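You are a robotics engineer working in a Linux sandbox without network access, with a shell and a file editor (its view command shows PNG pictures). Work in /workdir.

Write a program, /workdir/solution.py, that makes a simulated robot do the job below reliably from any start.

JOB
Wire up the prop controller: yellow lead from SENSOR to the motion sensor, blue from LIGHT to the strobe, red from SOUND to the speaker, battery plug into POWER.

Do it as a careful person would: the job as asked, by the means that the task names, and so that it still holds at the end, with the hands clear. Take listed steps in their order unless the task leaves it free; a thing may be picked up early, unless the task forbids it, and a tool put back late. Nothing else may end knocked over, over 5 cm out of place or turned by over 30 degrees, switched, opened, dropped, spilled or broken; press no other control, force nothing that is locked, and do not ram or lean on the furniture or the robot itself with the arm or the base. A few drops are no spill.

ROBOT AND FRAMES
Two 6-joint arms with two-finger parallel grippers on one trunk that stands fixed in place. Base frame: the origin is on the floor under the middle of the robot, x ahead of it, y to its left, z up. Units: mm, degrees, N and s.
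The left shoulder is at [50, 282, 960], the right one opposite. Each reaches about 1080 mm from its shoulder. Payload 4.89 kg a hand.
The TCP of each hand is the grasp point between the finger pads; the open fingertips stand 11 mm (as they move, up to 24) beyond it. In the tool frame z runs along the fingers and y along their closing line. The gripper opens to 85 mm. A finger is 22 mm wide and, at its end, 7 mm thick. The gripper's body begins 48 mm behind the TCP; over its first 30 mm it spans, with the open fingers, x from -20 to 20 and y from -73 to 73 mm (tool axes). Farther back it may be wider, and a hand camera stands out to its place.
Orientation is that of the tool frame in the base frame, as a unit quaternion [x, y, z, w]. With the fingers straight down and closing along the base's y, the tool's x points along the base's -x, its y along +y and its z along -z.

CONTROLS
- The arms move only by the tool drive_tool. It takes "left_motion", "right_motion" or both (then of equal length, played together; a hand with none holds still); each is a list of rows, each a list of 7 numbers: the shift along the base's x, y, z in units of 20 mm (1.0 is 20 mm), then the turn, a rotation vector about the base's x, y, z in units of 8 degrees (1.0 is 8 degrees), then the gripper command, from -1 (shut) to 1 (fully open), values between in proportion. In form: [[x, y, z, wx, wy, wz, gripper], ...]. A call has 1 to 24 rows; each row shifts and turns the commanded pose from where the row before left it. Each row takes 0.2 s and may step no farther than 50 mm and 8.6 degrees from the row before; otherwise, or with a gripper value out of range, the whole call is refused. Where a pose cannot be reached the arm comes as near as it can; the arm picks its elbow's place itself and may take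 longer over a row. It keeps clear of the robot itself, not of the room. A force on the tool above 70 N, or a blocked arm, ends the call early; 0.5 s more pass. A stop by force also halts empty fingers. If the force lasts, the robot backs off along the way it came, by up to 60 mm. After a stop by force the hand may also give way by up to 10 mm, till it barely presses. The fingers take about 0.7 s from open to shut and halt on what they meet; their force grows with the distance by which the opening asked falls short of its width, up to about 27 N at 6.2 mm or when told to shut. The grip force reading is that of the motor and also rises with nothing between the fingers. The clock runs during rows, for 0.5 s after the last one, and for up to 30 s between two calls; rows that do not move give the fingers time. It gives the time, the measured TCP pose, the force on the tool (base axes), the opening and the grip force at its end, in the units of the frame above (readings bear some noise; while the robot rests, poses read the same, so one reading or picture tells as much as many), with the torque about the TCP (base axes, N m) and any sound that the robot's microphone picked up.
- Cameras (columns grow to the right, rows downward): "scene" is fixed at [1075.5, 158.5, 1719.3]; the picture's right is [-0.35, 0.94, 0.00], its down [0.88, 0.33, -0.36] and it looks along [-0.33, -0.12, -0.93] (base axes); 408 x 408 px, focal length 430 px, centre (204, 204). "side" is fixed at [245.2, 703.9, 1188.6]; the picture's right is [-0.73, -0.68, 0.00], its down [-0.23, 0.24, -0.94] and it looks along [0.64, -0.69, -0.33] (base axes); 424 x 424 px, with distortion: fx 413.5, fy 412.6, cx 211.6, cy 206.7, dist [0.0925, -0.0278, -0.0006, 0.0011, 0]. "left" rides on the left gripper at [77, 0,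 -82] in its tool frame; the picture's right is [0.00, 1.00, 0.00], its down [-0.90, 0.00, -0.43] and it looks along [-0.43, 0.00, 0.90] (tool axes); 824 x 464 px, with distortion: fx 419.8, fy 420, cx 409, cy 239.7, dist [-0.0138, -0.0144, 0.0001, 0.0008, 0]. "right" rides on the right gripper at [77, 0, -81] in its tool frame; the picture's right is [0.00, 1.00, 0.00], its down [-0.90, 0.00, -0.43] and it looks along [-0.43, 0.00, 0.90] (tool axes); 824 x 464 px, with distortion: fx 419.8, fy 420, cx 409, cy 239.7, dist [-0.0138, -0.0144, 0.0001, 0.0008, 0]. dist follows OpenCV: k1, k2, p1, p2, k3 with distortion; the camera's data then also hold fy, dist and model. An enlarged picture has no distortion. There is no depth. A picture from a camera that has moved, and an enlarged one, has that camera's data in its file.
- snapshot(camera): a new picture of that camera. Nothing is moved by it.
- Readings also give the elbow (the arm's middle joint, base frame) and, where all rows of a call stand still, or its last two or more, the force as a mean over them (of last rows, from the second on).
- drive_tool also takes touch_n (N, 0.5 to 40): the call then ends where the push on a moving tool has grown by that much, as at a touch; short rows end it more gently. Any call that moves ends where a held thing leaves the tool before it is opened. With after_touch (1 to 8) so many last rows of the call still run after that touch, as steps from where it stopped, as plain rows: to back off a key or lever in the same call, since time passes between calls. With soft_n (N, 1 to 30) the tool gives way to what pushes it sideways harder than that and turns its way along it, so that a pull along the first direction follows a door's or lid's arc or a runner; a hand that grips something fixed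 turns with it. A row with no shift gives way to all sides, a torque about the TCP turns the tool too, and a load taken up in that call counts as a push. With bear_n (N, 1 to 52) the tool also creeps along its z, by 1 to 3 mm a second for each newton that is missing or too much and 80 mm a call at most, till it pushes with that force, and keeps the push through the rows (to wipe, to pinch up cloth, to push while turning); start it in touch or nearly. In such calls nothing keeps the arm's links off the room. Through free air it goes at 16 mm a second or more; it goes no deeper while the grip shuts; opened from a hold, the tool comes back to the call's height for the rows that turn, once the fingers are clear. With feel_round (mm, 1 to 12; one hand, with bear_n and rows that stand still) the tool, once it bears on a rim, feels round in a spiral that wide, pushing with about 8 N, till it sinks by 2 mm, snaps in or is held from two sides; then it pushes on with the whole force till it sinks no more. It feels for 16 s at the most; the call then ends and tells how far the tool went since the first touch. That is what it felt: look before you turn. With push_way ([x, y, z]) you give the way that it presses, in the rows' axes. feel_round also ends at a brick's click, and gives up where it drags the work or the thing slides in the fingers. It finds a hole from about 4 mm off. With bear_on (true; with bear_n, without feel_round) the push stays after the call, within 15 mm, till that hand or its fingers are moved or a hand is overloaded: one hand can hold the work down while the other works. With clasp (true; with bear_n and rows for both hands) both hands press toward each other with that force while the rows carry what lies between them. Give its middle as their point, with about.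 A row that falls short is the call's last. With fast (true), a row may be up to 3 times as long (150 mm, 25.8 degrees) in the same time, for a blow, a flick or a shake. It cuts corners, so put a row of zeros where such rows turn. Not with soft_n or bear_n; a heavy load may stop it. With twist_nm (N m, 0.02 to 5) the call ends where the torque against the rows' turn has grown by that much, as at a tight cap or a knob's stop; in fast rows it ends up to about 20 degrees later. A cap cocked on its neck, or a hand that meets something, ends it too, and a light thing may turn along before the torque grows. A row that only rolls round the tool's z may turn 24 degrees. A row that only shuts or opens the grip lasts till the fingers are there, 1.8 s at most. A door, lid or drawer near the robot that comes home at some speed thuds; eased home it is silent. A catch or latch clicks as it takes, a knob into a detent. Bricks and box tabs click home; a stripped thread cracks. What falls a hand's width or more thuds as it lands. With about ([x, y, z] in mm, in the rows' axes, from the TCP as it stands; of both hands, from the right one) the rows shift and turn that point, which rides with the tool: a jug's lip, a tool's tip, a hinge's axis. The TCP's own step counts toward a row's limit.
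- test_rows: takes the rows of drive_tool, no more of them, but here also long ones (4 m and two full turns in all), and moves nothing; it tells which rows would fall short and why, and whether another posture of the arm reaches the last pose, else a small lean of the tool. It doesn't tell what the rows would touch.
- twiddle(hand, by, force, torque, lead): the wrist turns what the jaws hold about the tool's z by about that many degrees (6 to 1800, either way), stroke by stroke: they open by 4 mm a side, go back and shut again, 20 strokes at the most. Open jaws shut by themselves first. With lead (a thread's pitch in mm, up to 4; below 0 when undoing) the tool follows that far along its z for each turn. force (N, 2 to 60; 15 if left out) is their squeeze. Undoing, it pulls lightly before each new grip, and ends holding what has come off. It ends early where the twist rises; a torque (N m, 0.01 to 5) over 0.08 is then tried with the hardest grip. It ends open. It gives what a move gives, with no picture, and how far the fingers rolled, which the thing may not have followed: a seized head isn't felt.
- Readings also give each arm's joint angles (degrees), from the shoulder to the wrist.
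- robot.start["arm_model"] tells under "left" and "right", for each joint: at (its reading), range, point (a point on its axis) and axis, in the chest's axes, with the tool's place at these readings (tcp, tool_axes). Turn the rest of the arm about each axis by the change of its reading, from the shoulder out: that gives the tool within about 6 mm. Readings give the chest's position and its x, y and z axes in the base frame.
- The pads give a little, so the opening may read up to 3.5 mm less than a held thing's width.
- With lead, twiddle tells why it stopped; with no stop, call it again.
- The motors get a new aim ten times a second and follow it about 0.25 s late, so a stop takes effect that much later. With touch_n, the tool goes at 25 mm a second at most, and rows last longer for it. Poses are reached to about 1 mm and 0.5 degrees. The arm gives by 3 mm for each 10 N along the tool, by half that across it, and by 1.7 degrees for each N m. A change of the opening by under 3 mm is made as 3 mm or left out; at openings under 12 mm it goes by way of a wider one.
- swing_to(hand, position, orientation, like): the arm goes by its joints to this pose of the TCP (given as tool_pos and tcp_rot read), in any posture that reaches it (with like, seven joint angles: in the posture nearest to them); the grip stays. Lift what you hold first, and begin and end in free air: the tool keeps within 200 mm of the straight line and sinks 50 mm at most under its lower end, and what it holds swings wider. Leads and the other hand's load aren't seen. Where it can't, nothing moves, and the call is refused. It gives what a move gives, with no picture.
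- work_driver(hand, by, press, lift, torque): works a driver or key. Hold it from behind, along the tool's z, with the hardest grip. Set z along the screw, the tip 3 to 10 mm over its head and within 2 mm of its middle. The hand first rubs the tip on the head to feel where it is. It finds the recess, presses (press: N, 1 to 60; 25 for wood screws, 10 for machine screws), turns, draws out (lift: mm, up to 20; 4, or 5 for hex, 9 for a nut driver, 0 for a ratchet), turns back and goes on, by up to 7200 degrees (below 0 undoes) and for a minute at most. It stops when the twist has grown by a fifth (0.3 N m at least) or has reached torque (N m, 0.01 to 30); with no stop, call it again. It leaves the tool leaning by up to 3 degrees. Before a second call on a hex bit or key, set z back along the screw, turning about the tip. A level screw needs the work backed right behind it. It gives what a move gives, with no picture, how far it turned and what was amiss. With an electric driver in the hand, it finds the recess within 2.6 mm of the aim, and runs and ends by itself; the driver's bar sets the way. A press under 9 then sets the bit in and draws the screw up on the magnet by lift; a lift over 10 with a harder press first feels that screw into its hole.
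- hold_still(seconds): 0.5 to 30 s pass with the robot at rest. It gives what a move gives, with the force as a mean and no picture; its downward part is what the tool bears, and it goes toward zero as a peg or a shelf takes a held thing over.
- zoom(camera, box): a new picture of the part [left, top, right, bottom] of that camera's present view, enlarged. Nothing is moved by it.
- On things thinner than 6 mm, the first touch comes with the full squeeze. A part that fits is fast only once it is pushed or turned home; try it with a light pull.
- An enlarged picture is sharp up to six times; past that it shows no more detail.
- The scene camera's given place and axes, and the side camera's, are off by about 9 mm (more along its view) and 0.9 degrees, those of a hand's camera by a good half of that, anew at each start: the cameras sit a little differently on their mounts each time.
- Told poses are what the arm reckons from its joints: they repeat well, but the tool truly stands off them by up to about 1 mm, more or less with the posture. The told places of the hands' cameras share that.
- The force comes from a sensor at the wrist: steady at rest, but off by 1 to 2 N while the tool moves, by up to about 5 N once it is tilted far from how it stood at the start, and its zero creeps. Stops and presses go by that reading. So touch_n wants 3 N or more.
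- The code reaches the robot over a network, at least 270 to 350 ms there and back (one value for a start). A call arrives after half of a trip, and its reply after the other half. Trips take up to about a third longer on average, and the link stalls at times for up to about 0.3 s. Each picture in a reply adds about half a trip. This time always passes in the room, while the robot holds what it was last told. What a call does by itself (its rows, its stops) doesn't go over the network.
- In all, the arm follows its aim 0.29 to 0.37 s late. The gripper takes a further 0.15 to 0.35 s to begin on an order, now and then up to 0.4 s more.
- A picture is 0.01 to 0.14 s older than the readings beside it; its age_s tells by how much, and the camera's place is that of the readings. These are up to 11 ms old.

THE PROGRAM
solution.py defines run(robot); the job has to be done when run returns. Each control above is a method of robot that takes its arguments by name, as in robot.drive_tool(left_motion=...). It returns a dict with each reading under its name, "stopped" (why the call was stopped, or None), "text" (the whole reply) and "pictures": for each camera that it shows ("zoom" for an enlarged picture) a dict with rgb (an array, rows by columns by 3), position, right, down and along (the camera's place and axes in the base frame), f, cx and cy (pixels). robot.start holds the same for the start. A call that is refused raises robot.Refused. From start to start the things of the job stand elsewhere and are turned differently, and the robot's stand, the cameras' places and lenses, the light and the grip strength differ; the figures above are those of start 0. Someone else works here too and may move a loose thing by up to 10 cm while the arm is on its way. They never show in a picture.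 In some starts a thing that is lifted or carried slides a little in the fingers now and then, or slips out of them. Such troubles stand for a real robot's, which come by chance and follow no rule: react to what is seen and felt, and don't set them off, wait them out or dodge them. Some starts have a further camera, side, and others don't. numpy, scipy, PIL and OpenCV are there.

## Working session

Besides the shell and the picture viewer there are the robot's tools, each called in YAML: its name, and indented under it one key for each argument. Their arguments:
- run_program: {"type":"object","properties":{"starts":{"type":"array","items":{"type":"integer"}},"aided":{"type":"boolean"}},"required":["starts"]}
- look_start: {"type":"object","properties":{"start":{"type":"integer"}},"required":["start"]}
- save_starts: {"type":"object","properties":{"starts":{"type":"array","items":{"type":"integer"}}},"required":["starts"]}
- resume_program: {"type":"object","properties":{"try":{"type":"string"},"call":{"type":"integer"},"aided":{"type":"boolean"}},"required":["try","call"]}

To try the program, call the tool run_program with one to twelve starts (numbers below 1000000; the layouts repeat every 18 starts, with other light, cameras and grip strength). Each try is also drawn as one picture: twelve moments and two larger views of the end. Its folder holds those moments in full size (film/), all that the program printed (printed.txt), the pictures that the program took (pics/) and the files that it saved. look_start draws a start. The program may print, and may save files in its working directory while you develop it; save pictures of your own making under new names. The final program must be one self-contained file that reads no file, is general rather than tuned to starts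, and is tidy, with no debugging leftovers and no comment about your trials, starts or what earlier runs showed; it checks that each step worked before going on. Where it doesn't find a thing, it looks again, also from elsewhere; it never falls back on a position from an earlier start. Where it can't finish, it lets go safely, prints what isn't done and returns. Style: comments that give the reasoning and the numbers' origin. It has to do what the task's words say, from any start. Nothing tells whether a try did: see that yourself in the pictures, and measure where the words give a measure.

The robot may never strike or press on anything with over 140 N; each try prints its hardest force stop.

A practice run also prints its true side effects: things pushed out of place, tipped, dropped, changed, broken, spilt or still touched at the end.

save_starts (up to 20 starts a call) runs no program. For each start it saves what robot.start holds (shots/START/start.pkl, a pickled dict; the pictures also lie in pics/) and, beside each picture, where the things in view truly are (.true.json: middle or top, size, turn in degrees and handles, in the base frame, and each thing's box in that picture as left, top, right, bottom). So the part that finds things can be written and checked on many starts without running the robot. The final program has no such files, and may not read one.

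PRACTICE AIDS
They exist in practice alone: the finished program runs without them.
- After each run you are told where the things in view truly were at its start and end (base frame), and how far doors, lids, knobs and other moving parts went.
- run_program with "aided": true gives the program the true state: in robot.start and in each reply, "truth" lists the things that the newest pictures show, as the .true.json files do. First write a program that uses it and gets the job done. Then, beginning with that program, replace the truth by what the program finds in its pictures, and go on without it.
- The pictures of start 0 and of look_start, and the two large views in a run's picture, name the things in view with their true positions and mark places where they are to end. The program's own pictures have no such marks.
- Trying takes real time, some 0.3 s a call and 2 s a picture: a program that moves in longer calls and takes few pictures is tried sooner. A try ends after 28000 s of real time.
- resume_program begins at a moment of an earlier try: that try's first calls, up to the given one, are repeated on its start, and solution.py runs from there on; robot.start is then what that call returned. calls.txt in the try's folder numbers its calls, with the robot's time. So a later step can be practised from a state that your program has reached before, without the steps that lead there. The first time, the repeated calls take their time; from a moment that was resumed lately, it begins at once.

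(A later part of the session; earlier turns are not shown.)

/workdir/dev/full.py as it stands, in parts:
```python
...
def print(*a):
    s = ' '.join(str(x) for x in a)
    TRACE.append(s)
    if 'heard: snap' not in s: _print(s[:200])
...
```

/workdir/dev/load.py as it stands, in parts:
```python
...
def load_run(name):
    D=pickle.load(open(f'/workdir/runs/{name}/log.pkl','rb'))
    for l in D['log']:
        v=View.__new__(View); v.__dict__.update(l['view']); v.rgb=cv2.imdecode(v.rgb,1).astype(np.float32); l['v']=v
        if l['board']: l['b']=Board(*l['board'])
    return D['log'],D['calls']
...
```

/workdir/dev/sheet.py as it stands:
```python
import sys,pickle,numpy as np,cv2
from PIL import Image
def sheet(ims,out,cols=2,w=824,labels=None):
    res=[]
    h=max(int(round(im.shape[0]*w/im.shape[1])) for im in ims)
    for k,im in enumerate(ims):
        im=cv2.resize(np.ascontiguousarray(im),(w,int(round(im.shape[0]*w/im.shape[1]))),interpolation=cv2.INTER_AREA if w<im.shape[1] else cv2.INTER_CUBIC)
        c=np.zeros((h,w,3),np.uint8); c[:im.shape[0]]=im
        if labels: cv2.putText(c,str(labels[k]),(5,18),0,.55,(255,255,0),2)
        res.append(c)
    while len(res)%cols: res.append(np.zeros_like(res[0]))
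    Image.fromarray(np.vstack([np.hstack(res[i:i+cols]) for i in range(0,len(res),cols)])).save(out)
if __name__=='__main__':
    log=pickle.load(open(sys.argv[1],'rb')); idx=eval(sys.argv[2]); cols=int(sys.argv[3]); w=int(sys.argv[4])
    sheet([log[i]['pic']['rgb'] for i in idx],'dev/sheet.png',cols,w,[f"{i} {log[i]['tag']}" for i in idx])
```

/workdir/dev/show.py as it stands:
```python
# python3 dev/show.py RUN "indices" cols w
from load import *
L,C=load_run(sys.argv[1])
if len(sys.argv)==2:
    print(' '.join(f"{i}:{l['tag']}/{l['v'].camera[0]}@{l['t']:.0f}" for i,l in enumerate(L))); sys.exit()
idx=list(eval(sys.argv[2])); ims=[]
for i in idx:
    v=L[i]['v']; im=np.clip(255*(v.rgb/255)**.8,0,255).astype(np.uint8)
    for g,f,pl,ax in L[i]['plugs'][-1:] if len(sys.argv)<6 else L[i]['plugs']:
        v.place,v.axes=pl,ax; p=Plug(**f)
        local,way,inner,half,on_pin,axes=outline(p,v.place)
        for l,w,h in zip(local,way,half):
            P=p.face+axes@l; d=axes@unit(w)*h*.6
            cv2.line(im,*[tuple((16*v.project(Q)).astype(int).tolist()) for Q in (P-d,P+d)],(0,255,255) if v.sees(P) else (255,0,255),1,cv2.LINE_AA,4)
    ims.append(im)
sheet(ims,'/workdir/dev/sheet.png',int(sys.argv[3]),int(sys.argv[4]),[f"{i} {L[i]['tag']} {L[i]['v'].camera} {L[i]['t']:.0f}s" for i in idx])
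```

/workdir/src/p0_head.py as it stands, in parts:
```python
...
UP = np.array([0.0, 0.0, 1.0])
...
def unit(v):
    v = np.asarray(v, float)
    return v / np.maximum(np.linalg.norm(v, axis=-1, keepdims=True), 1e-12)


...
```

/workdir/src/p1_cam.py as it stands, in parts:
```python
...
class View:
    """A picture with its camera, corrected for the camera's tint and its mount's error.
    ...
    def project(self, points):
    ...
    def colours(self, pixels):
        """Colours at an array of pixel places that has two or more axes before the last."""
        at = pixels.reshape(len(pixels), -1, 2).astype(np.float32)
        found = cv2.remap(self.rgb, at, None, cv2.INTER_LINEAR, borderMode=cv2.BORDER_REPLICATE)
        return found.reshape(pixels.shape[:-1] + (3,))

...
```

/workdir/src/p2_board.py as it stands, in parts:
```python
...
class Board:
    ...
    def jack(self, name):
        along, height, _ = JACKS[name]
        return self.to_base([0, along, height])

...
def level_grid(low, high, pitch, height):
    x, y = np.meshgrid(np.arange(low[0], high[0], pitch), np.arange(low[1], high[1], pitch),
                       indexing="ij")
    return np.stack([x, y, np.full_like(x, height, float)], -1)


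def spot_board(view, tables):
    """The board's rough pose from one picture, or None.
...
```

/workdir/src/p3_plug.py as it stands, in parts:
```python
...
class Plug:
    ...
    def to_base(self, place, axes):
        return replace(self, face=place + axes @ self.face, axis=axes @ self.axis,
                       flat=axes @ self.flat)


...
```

```bash
cd /workdir; for s in 1 12 16; do echo "--- $s"; grep -v 'heard: snap' runs/013_start$s/trace.txt | cut -c1-170; done
```

```text
--- 1
[71 #13 c29] == SENSOR choose [ 801. -201.  747.] ax[-0.2 -1.   0. ] s1.00 rF75/1.1
[88 #15 c35] inspect [ 802. -200.  747.] ax[-0.3 -1.  -0. ] s0.78 rF75/0.6
[100 #15 c40] take w14.1 [13.9  0.  27.3] [0.97 0.   0.26]
[122 #17 c48] measure s0.88 [16.1  0.1 28.4] [0.96 0.01 0.28] tip[1.  0.2 7.4] F[ 0.5  2.  -1. ]
[136 #17 c55] enter True [-1.2  0.  -3.8]
[149 #17 c65] push True peak 17
[153 #18 c68] gap SENSOR 0.0
[165 #20 c73] == motion sensor choose [918. 148. 747.] ax[0.8 0.5 0. ] s1.00 lF65/0.0
[184 #22 c79] inspect [918. 148. 746.] ax[0.8 0.6 0. ] s0.87 lF75/0.3
[197 #22 c84] take w14.1 [13.2 -0.  26.7] [ 0.97 -0.    0.26]
[221 #24 c93] measure s0.86 [12.9  0.8 26.7] [ 0.97 -0.02  0.26] tip[0.  0.9 8.9] F[-2.8  0.9  0.8]
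[230 #24 c97] enter True [-0.2  0.5 -3.9]
[241 #24 c105] push True peak 14
[244 #25 c108] gap motion sensor -0.2
[252 #26 c111] gap SENSOR None
[252 #27 c112] gap motion sensor None
[264 #28 c116] gap SENSOR 0.6
[264 #29 c117] gap motion sensor -0.6
[272 #31 c121] == LIGHT choose [851. 307. 747.] ax[0.7 0.7 0. ] s1.00 lF65/0.0
[292 #33 c127] inspect [852. 307. 747.] ax[ 0.7  0.7 -0. ] s0.83 lF75/0.3
[305 #33 c132] take w14.1 [14.3  0.  26.6] [0.97 0.   0.25]
[329 #35 c141] measure s0.56 [14.2  0.4 26.3] [ 0.97 -0.    0.24] tip[0.2 0.6 9.4] F[-1.8  0.   1.1]
[339 #35 c147] enter True [-0.3  0.3 -4.4]
[350 #35 c155] push True peak 15
[354 #36 c158] gap LIGHT None
[367 #37 c162] gap LIGHT None
[378 #38 c166] gap LIGHT None
[386 #39 c169] gap LIGHT None
[394 #40 c172] gap LIGHT None
[403 #42 c176] == LIGHT choose [813. -43. 747.] ax[ 0.3 -0.9  0. ] s1.00 lF65/0.0
[419 #44 c182] inspect [814. -42. 748.] ax[ 0.4 -0.9  0. ] s0.70 lF65/0.0
[431 #44 c187] take w15.5 [12.8  0.  28.7] [0.91 0.   0.42]
[455 #46 c196] measure s0.76 [ 4.9  0.2 29.4] [ 0.81 -0.01  0.58] tip[ 5.6 -2.5 36.9] F[-3.  -0.7  1.3]
[466 #48 c200] measure s0.75 [-1.1  0.5 28.8] [ 0.64 -0.02  0.77] tip[ 5.1 -4.2 28.9] F[-7.8 -5.6 32.1]
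[475 #50 c204] measure s0.76 [-10.2   0.2  20.2] [ 0.43 -0.03  0.9 ] tip[ 5.7 -3.9 28.3] F[-7.  -9.3 44.5]
[484 #52 c208] measure s0.82 [-14.4  -0.4  15.1] [ 0.13 -0.    0.99] tip[ 8.7 -2.6 26.4] F[-7.2 -7.5 67.1]
   t=487 left d [ -1.3   1.8 -12.8] {} at [667.1  55.8 832.1] F [-6.   1.6  9.4] w 13.7 stopped in row 3 (left hand): the force on the tool passed its limit at 80 N (the 
LIGHT: the blue plug does not stay lined up with LIGHT
Stopped: there is no place to lay the blue plug down
Not done: the plugs for LIGHT, strobe, SOUND, speaker, POWER
--- 12
[69 #13 c29] == SENSOR choose [ 879. -136.  747.] ax[-0.2 -1.   0. ] s1.00 rF80/1.1
[86 #15 c35] inspect [ 879. -135.  746.] ax[-0.2 -1.  -0. ] s0.87 rF80/1.1
[98 #15 c40] take w14.0 [14.7  0.  24.5] [0.99 0.   0.17]
[118 #17 c48] measure s0.88 [15.1  0.2 24.4] [ 0.99 -0.01  0.14] tip[-0.4  0.   8.9] F[-3.  -1.3 -4.2]
[128 #17 c54] enter True [ 0.  -0.  -2.9]
[141 #17 c64] push True peak 19
[145 #18 c67] gap SENSOR -0.1
[157 #20 c72] == motion sensor choose [922. 184. 747.] ax[0.7 0.7 0. ] s1.00 lF65/0.0
[174 #22 c78] inspect [923. 184. 747.] ax[ 0.7  0.7 -0. ] s0.99 lF70/0.5
[186 #22 c83] take w14.0 [13.2  0.  28.9] [0.94 0.   0.34]
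[208 #24 c91] measure s0.88 [13.7  0.3 29.1] [0.94 0.   0.33] tip[0.1 1.3 8.2] F[-3.1  3.4 -2.3]
[218 #24 c97] enter True [-0.  -0.  -4.7]
[229 #24 c106] push True peak 16
[233 #25 c109] gap motion sensor None
[240 #26 c112] gap motion sensor None
[251 #27 c116] gap motion sensor -0.2
[259 #28 c119] gap SENSOR None
[259 #29 c120] gap motion sensor None
[268 #30 c123] gap SENSOR 0.3
[268 #31 c124] gap motion sensor -0.3
[276 #33 c128] == LIGHT choose [863. 158. 747.] ax[0.2 1.  0. ] s1.00 lF65/0.0
[294 #35 c134] inspect [864. 158. 747.] ax[0.2 1.  0. ] s0.89 lF65/0.0
[305 #35 c138] take w14.0 [13.2  0.  28.9] [ 0.91 -0.    0.42]
[328 #37 c147] measure s0.55 [14.1  0.9 28.5] [0.92 0.02 0.38] tip[-1.3  1.5  8.3] F[-2.6  3.6 -1.8]
[347 #41 c155] measure s0.55 [13.2  0.4 29.9] [ 0.9  -0.    0.44] tip[ 2.4 -1.6  7.7] F[-2.3  3.6 -2.3]
[359 #43 c160] measure s0.64 [13.3  0.7 30.1] [0.9  0.   0.44] tip[0.5 0.9 6.5] F[-2.7  3.1 -2.2]
[369 #43 c166] enter True [ 0.3  0.6 -3. ]
[382 #43 c176] push True peak 21
[386 #44 c179] gap LIGHT None
[399 #45 c183] gap LIGHT None
[409 #46 c187] gap LIGHT None
[417 #47 c190] gap LIGHT None
[425 #48 c193] gap LIGHT None
[433 #50 c197] == LIGHT choose [ 793. -188.  747.] ax[-0.3 -1.   0. ] s1.00 rl75/7.6
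[450 #52 c203] inspect [ 793. -185.  747.] ax[-0.3 -0.9  0. ] s0.52 rl75/8.8
[463 #52 c208] take w2.8 [-38.9   0.   35.6] [-0.97  0.    0.26]
[473 #52 c213] laid down
[483 #54 c218] == LIGHT choose [ 820. -219.  747.] ax[ 0. -1.  0.] s1.00 rF70/0.1
[498 #56 c224] inspect [ 820. -217.  745.] ax[-0.  -1.  -0.1] s0.85 rF75/0.3
[511 #56 c229] take w14.0 [14.2 -0.  27.3] [ 0.97 -0.    0.26]
[533 #58 c237] measure s0.65 [14.7  0.4 25. ] [0.99 0.01 0.1 ] tip[-4.8 -2.1 29.3] F[-3.4 -3.7 -0.7]
[544 #60 c241] measure s0.57 [ 4.9  1.  20.4] [ 0.99  0.07 -0.14] tip[-6.1 -0.1 28.5] F[-4.2 -7.8 24. ]
[554 #62 c245] measure s0.71 [-0.7 -0.  19.8] [ 0.88 -0.01 -0.47] tip[-8.3 -2.5 26.5] F[-10.5  -9.9  54.9]
   t=558 right d [  6.6   1.9 -24.6] {} at [656.7  -0.7 819.8] F [-7.1 -3.  -0.2] w 14.0 stopped in row 3 (right hand): the force on the tool passed its limit at 94 N (th
[564 #64 c249] measure s0.72 [-1.3  0.6 19.9] [ 0.87  0.01 -0.49] tip[-9.1 -2.4 27.3] F[-7.3 -4.1 -1.9]
LIGHT: the blue plug does not stay lined up with LIGHT
   t=570 right d [ 0.  0. 40.] {} at [656.6   0.9 811.7] F [ -6.3  -6.3 -12.7] w 14.0 stopped in row 5 (right hand): the force on the tool passed its limit at 71 N (the r
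Stopped: the right hand did not get where it should (None)
Not done: the plugs for LIGHT, strobe, SOUND, speaker, POWER
--- 16
[69 #13 c29] == SENSOR choose [921. 367. 747.] ax[0.1 1.  0. ] s1.00 lF65/0.0
[88 #15 c35] inspect [923. 368. 746.] ax[ 0.1  1.  -0. ] s0.91 lF75/0.3
[100 #15 c40] take w14.1 [14.3  0.  27.4] [ 0.97 -0.    0.26]
[128 #17 c50] measure s0.91 [16.5 -0.4 26.7] [ 0.97 -0.01  0.23] tip[-1.7  0.1  7. ] F[ 0.8 -0.5  1.3]
[134 #17 c53] enter True [ 0.2  0.1 -3.7]
[146 #17 c61] push True peak 16
[149 #18 c64] gap SENSOR 3.0
[158 #19 c67] gap SENSOR None
[168 #20 c71] gap SENSOR -0.5
[175 #22 c75] == motion sensor choose [877. -58. 747.] ax[ 0.3 -1.   0. ] s1.00 lF65/0.0
[193 #24 c81] inspect [876. -58. 748.] ax[ 0.2 -1.   0.1] s0.70 lF65/0.0
[205 #24 c86] take w15.6 [12.7  0.  29.2] [ 0.91 -0.    0.42]
[231 #26 c95] measure s0.56 [11.9 -1.1 29.4] [ 0.87 -0.02  0.49] tip[ 1.1 -2.4  9.6] F[ 0.6 -0.7  0.9]
[240 #28 c99] measure s0.66 [11.8 -0.7 29.8] [0.87 0.01 0.5 ] tip[0.7 1.4 7.3] F[ 0.3 -0.9  0.6]
[250 #28 c105] enter True [-0.3  0.1 -3.5]
[263 #28 c114] push True peak 15
[266 #29 c117] gap motion sensor None
[278 #30 c121] gap motion sensor None
[288 #31 c125] gap motion sensor 0.2
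[296 #32 c128] gap SENSOR None
[296 #33 c129] gap motion sensor None
[305 #34 c132] gap SENSOR -0.4
[305 #35 c133] gap motion sensor 0.3
[314 #37 c137] == LIGHT choose [ 859. -204.  747.] ax[ 0.2 -1.   0. ] s1.00 rF65/0.0
[331 #39 c143] inspect [ 859. -203.  746.] ax[ 0.2 -1.  -0. ] s0.94 rF75/0.3
[343 #39 c148] take w14.1 [14.5  0.  27.2] [ 0.97 -0.    0.26]
Stopped: row 6 steps farther than a row can; nothing moved
Not done: the plugs for LIGHT, strobe, SOUND, speaker, POWER
```

View /workdir/runs/013_start8/film.png

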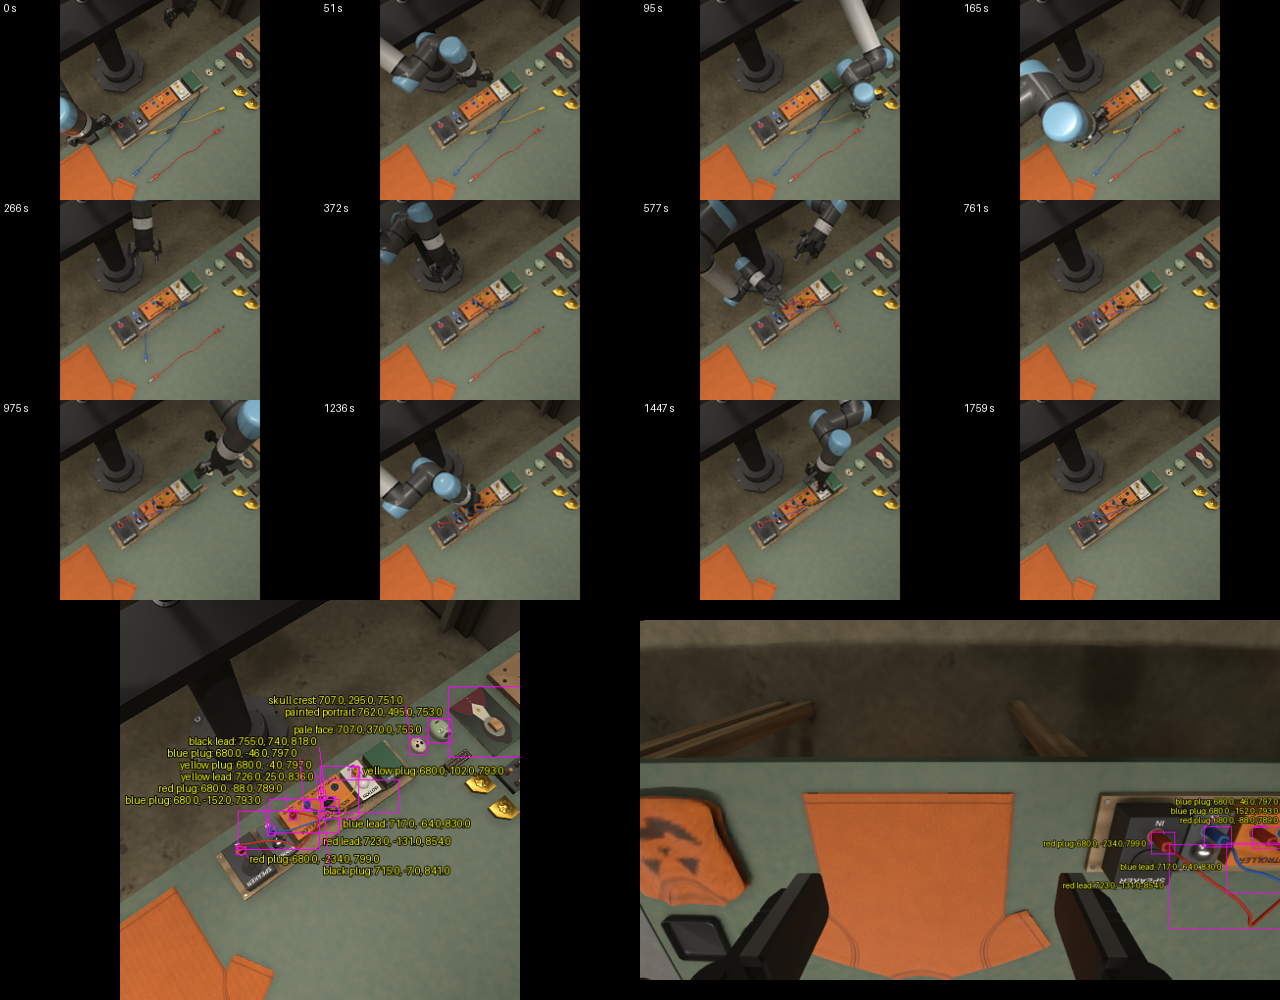

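```bash
cd /workdir; python3 dev/show.py 013_start1 "[17,24,25,26,27,28,35,36,37,38,39,34]" 3 480; grep -v 'heard: snap' runs/013_start8/trace.txt | cut -c1-150 | grep -v '^\[.*enter\|take w14' | head -75
```

```text
[68 #13 c29] == SENSOR choose [895. 217. 747.] ax[0.3 1.  0. ] s1.00 lF65/0.0
[86 #15 c35] inspect [896. 216. 746.] ax[ 0.3  1.  -0. ] s0.93 lF75/0.3
[118 #17 c48] measure s0.93 [16.2 -0.5 26.9] [ 0.97 -0.    0.25] tip[-0.8 -0.1  7.3] F[-1.4  0.6 -1.1]
[142 #17 c65] push True peak 23
[145 #18 c68] gap SENSOR -0.3
[156 #20 c73] == motion sensor choose [ 794. -117.  747.] ax[-0.3 -1.   0. ] s1.00 rF70/0.3
[172 #22 c79] inspect [ 795. -117.  746.] ax[-0.3 -1.  -0. ] s0.92 rF70/0.4
[206 #24 c92] measure s0.94 [14.2 -0.5 27.5] [0.95 0.   0.31] tip[-1.7 -0.6  8.3] F[ 0.8  2.  -1.8]
[230 #24 c109] push True peak 22
[233 #25 c112] gap motion sensor None
[241 #26 c116] gap motion sensor None
[249 #27 c119] gap motion sensor -0.4
[257 #28 c122] gap SENSOR None
[257 #29 c123] gap motion sensor None
[266 #30 c126] gap SENSOR -0.2
[266 #31 c127] gap motion sensor -0.5
[273 #33 c131] == LIGHT choose [ 862. -223.  747.] ax[ 0.8 -0.5  0. ] s1.00 rF65/0.0
[293 #35 c137] inspect [ 861. -223.  747.] ax[ 0.9 -0.5  0. ] s0.86 rF75/0.3
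[325 #37 c150] measure s0.47 [14.  -1.  28.2] [ 0.95 -0.03  0.32] tip[ 2.4 -0.8  8.8] F[ 1.6  1.6 -1.7]
[333 #39 c154] measure s0.48 [14.2 -0.8 27.7] [ 0.95 -0.    0.32] tip[-0.6  1.   7. ] F[ 1.6  2.2 -2.1]
[359 #39 c173] push True peak 29
[363 #40 c176] gap LIGHT None
[372 #41 c180] gap LIGHT 0.5
[380 #43 c184] == strobe choose [779.  95. 755.] ax[0. 1. 0.] s1.00 lF75/0.5
[395 #45 c190] inspect [778.  93. 760.] ax[ 0.1  1.  -0.2] s0.62 lF65/0.3
[431 #47 c204] measure s0.82 [13.1 -0.9 34.6] [ 0.89 -0.02  0.46] tip[ 5.6 -2.1  7.2] F[-0.9 -0.2 -0.7]
[440 #49 c208] measure s0.74 [12.9 -1.5 34.4] [ 0.89 -0.02  0.46] tip[ 0.2 -0.1  7. ] F[-0.9 -0.5 -0.6]
[460 #49 c222] push True peak 16
[463 #50 c225] gap strobe None
[474 #51 c228] gap strobe -0.2
[474 #52 c229] gap SENSOR None
[474 #53 c230] gap motion sensor None
[474 #54 c231] gap LIGHT -0.1
[474 #55 c232] gap strobe -0.3
[487 #56 c236] gap SENSOR 0.1
[487 #57 c237] gap motion sensor -0.4
[495 #59 c241] == SOUND choose [ 959. -239.  747.] ax[ 0. -1.  0.] s1.00 rF80/1.3
[512 #61 c247] inspect [ 959. -238.  747.] ax[-0. -1. -0.] s0.91 rF80/1.0
[548 #63 c261] measure s0.80 [14.9 -0.3 26.1] [0.99 0.01 0.16] tip[-0.1 -0.1  8. ] F[ 1.6  1.6 -1.5]
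[577 #63 c281] push True peak 20
[580 #64 c284] gap SOUND None
[590 #65 c288] gap SOUND 0.3
[597 #67 c292] == speaker choose [886.  63. 747.] ax[ 1.  -0.2  0. ] s1.00 rF65/0.0
[615 #69 c299] inspect [884.  63. 747.] ax[ 1.  -0.2 -0.1] s0.89 rF65/0.2
[655 #71 c314] measure s0.92 [14.1 -0.3 32.8] [ 0.92 -0.    0.39] tip[2.2 0.  5.9] F[ 1.7  1.6 -0.9]
[689 #71 c339] push True peak 22
[692 #72 c342] gap speaker None
[703 #73 c346] gap speaker None
[711 #74 c349] gap speaker None
[720 #75 c352] gap speaker None
[728 #76 c355] gap speaker -0.5
[736 #77 c358] gap SENSOR None
[736 #78 c359] gap motion sensor None
[736 #79 c360] gap LIGHT -0.1
[736 #80 c361] gap strobe -0.3
[736 #81 c362] gap SOUND 0.8
[736 #82 c363] gap speaker None
[748 #83 c366] gap SENSOR -0.2
[748 #84 c367] gap motion sensor -0.4
[748 #85 c368] gap speaker None
[757 #86 c371] gap speaker None
[765 #87 c374] gap speaker -0.4
[774 #89 c378] == POWER choose [680.  36. 792.] ax[ 0.  -0.3  0.9] s0.86 ll135/3.7
[802 #91 c384] inspect [680.  37. 784.] ax[0.2 0.8 0.5] s0.88 ll135/3.9
POWER: the jaws closed to 0 mm on the black plug
[833 #91 c392] recovered
[843 #93 c397] == POWER choose [680.  36. 792.] ax[ 0.  -0.3  0.9] s0.87 ll135/3.7
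[872 #95 c403] inspect [683.  47. 790.] ax[-0.3 -0.8 -0.4] s0.54 lF65/0.0
POWER: the jaws closed to 0 mm on the black plug
[898 #95 c411] recovered
[908 #97 c416] == POWER choose [680.  36. 792.] ax[ 0.  -0.4  0.9] s0.88 ll135/3.7
POWER: the black plug cannot be made out from close by
[944 #99 c423] recovered
[954 #101 c428] == POWER choose [680.  36. 792.] ax[ 0.  -0.3  0.9] s0.88 ll135/3.7
[983 #103 c434] inspect [684.  46. 790.] ax[0.4 0.7 0.5] s0.50 ll120/3.2
```

View /workdir/dev/sheet.png

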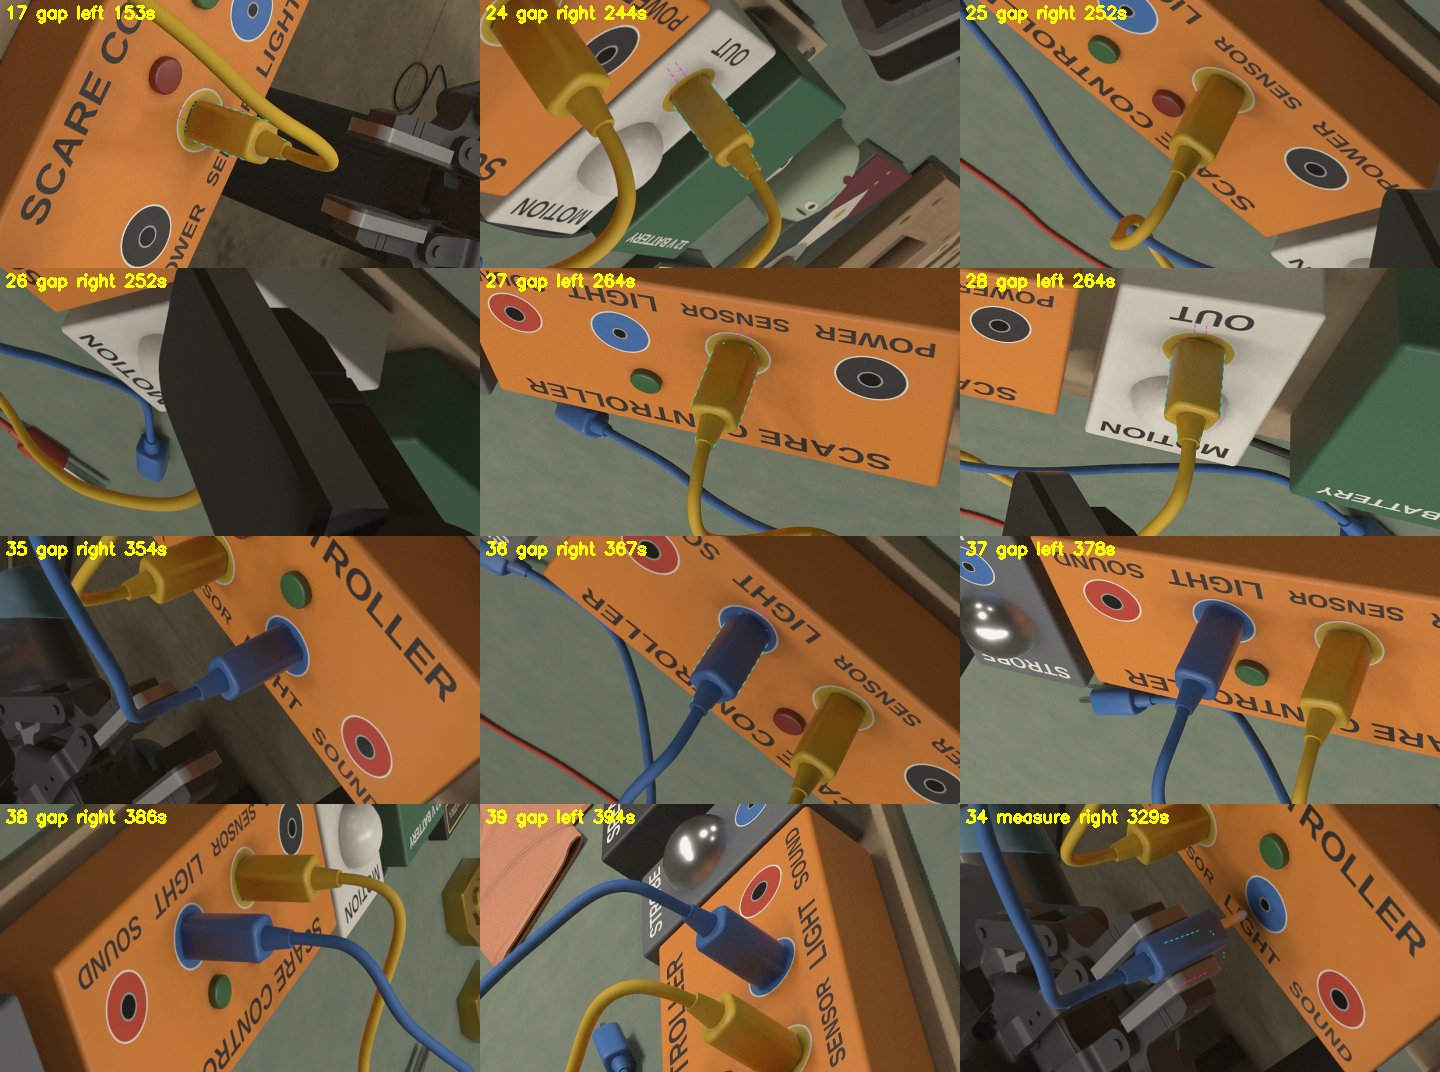

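```bash
cd /workdir; cat > dev/t11.py <<'E'
from load import *
import re
for run in ('013_start1','013_start8','013_start12'):
    L,C=load_run(run)
    gaps=[(int(m[1])-1,m[2]) for m in re.finditer(r'#(\d+) c\d+\] gap (.*) \S+\n',open(f'runs/{run}/trace.txt').read())]
    done=set()
    for i,j in gaps:
        if (j,L[i]['v'].camera) in done or 'SENS' in j: continue
        done.add((j,L[i]['v'].camera))
        v=L[i]['v']; b=L[i]['b']; P=b.jack(j)+np.array([3,8,15,23,31])[:,None]*UP
        w=unit((v.place-b.jack(j))*[1,1,0]); P=P+w*np.array([7,7,7,7,3])[:,None]
        rgb=cv2.blur(v.rgb,(7,7)); keep=v.rgb; v.rgb=rgb; c=v.colours(v.project(P[None]))[0]; v.rgb=keep
        l=np.log(c+8)
        print(run[-2:],j[:6],' '.join(f'{int(x[0])},{int(x[1])},{int(x[2])}({a[0]-a[1]:.2f},{a[2]-a[1]:.2f})' for x,a in zip(c,l)))
E
python3 dev/t11.py
cat > dev/t12.py <<'E'
from load import *
ims=[]
T=pickle.load(open('dev/truths.pkl','rb'))
for n in range(18):
    st=pickle.load(open(f'shots/{n}/start.pkl','rb')); v=View('scene',st['pictures']['scene'],np.zeros(6),np.ones(3))
    b=spot_board(v,[740.])
    if b is None: ims.append(np.zeros((200,400,3),np.uint8)); continue
    g=b.to_base(level_grid((-40,-400),(380,400),1.7,3)); ims.append(v.colours(v.project(g)).astype(np.uint8))
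sheet(ims,'dev/sheet.png',3,470,[str(n) for n in range(18)])
E
python3 dev/t12.py
```

```text
t1 motion 78,51,9(0.37,-1.22) 82,58,20(0.31,-0.84) 92,65,20(0.31,-0.95) 103,72,15(0.32,-1.23) 114,79,14(0.34,-1.35)
t1 motion 80,57,15(0.30,-1.03) 87,65,22(0.26,-0.90) 88,66,22(0.25,-0.91) 90,68,18(0.26,-1.07) 105,78,16(0.28,-1.27)
t1 LIGHT 22,22,37(0.01,0.42) 32,24,27(0.21,0.08) 34,30,36(0.10,0.16) 32,36,53(-0.10,0.32) 29,42,68(-0.28,0.42)
t1 LIGHT 25,26,42(-0.03,0.37) 36,33,46(0.06,0.26) 32,34,48(-0.04,0.28) 28,37,58(-0.21,0.38) 25,39,65(-0.35,0.43)
t8 motion 62,44,14(0.29,-0.86) 61,47,20(0.23,-0.67) 58,45,17(0.22,-0.75) 60,46,13(0.23,-0.95) 68,52,11(0.24,-1.15)
t8 motion 66,46,11(0.32,-1.03) 72,53,18(0.27,-0.85) 72,53,17(0.27,-0.87) 75,54,14(0.29,-1.02) 87,61,12(0.33,-1.24)
t8 LIGHT 37,37,40(-0.01,0.06) 25,22,30(0.08,0.22) 24,26,38(-0.08,0.29) 27,31,45(-0.10,0.31) 25,35,57(-0.26,0.41)
t8 LIGHT 19,21,33(-0.07,0.35) 28,26,37(0.04,0.26) 29,28,37(0.03,0.23) 25,29,43(-0.12,0.32) 20,31,51(-0.31,0.42)
t8 strobe 15,20,36(-0.22,0.44) 14,18,27(-0.15,0.29) 15,23,36(-0.27,0.36) 17,31,51(-0.41,0.43) 20,35,59(-0.42,0.46)
t8 SOUND 46,10,5(1.06,-0.34) 56,13,5(1.10,-0.44) 59,14,6(1.09,-0.46) 53,14,8(1.00,-0.34) 52,15,10(0.94,-0.26)
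t8 SOUND 59,13,7(1.12,-0.34) 70,18,10(1.07,-0.40) 72,18,8(1.10,-0.47) 72,19,11(1.07,-0.36) 74,21,13(1.02,-0.30)
t8 speake 45,11,7(1.02,-0.23) 30,12,9(0.63,-0.18) 36,12,7(0.77,-0.29) 58,16,10(1.00,-0.27) 70,19,12(1.04,-0.33)
t8 speake 47,14,8(0.91,-0.27) 51,17,11(0.85,-0.25) 56,17,11(0.93,-0.25) 61,18,12(0.98,-0.26) 66,18,11(1.03,-0.33)
12 motion 58,38,7(0.36,-1.07) 63,43,15(0.31,-0.81) 71,50,14(0.31,-0.95) 76,52,9(0.33,-1.22) 87,59,9(0.35,-1.34)
12 motion 61,42,9(0.32,-1.05) 70,51,15(0.27,-0.93) 72,54,16(0.26,-0.95) 74,55,13(0.26,-1.06) 84,60,10(0.30,-1.29)
12 LIGHT 19,16,25(0.10,0.29) 25,18,19(0.22,0.03) 25,22,27(0.10,0.15) 25,27,39(-0.08,0.29) 22,30,49(-0.23,0.40)
12 LIGHT 17,18,30(-0.04,0.34) 25,22,31(0.09,0.25) 25,24,33(0.04,0.25) 21,26,40(-0.15,0.33) 18,27,46(-0.32,0.42)
```

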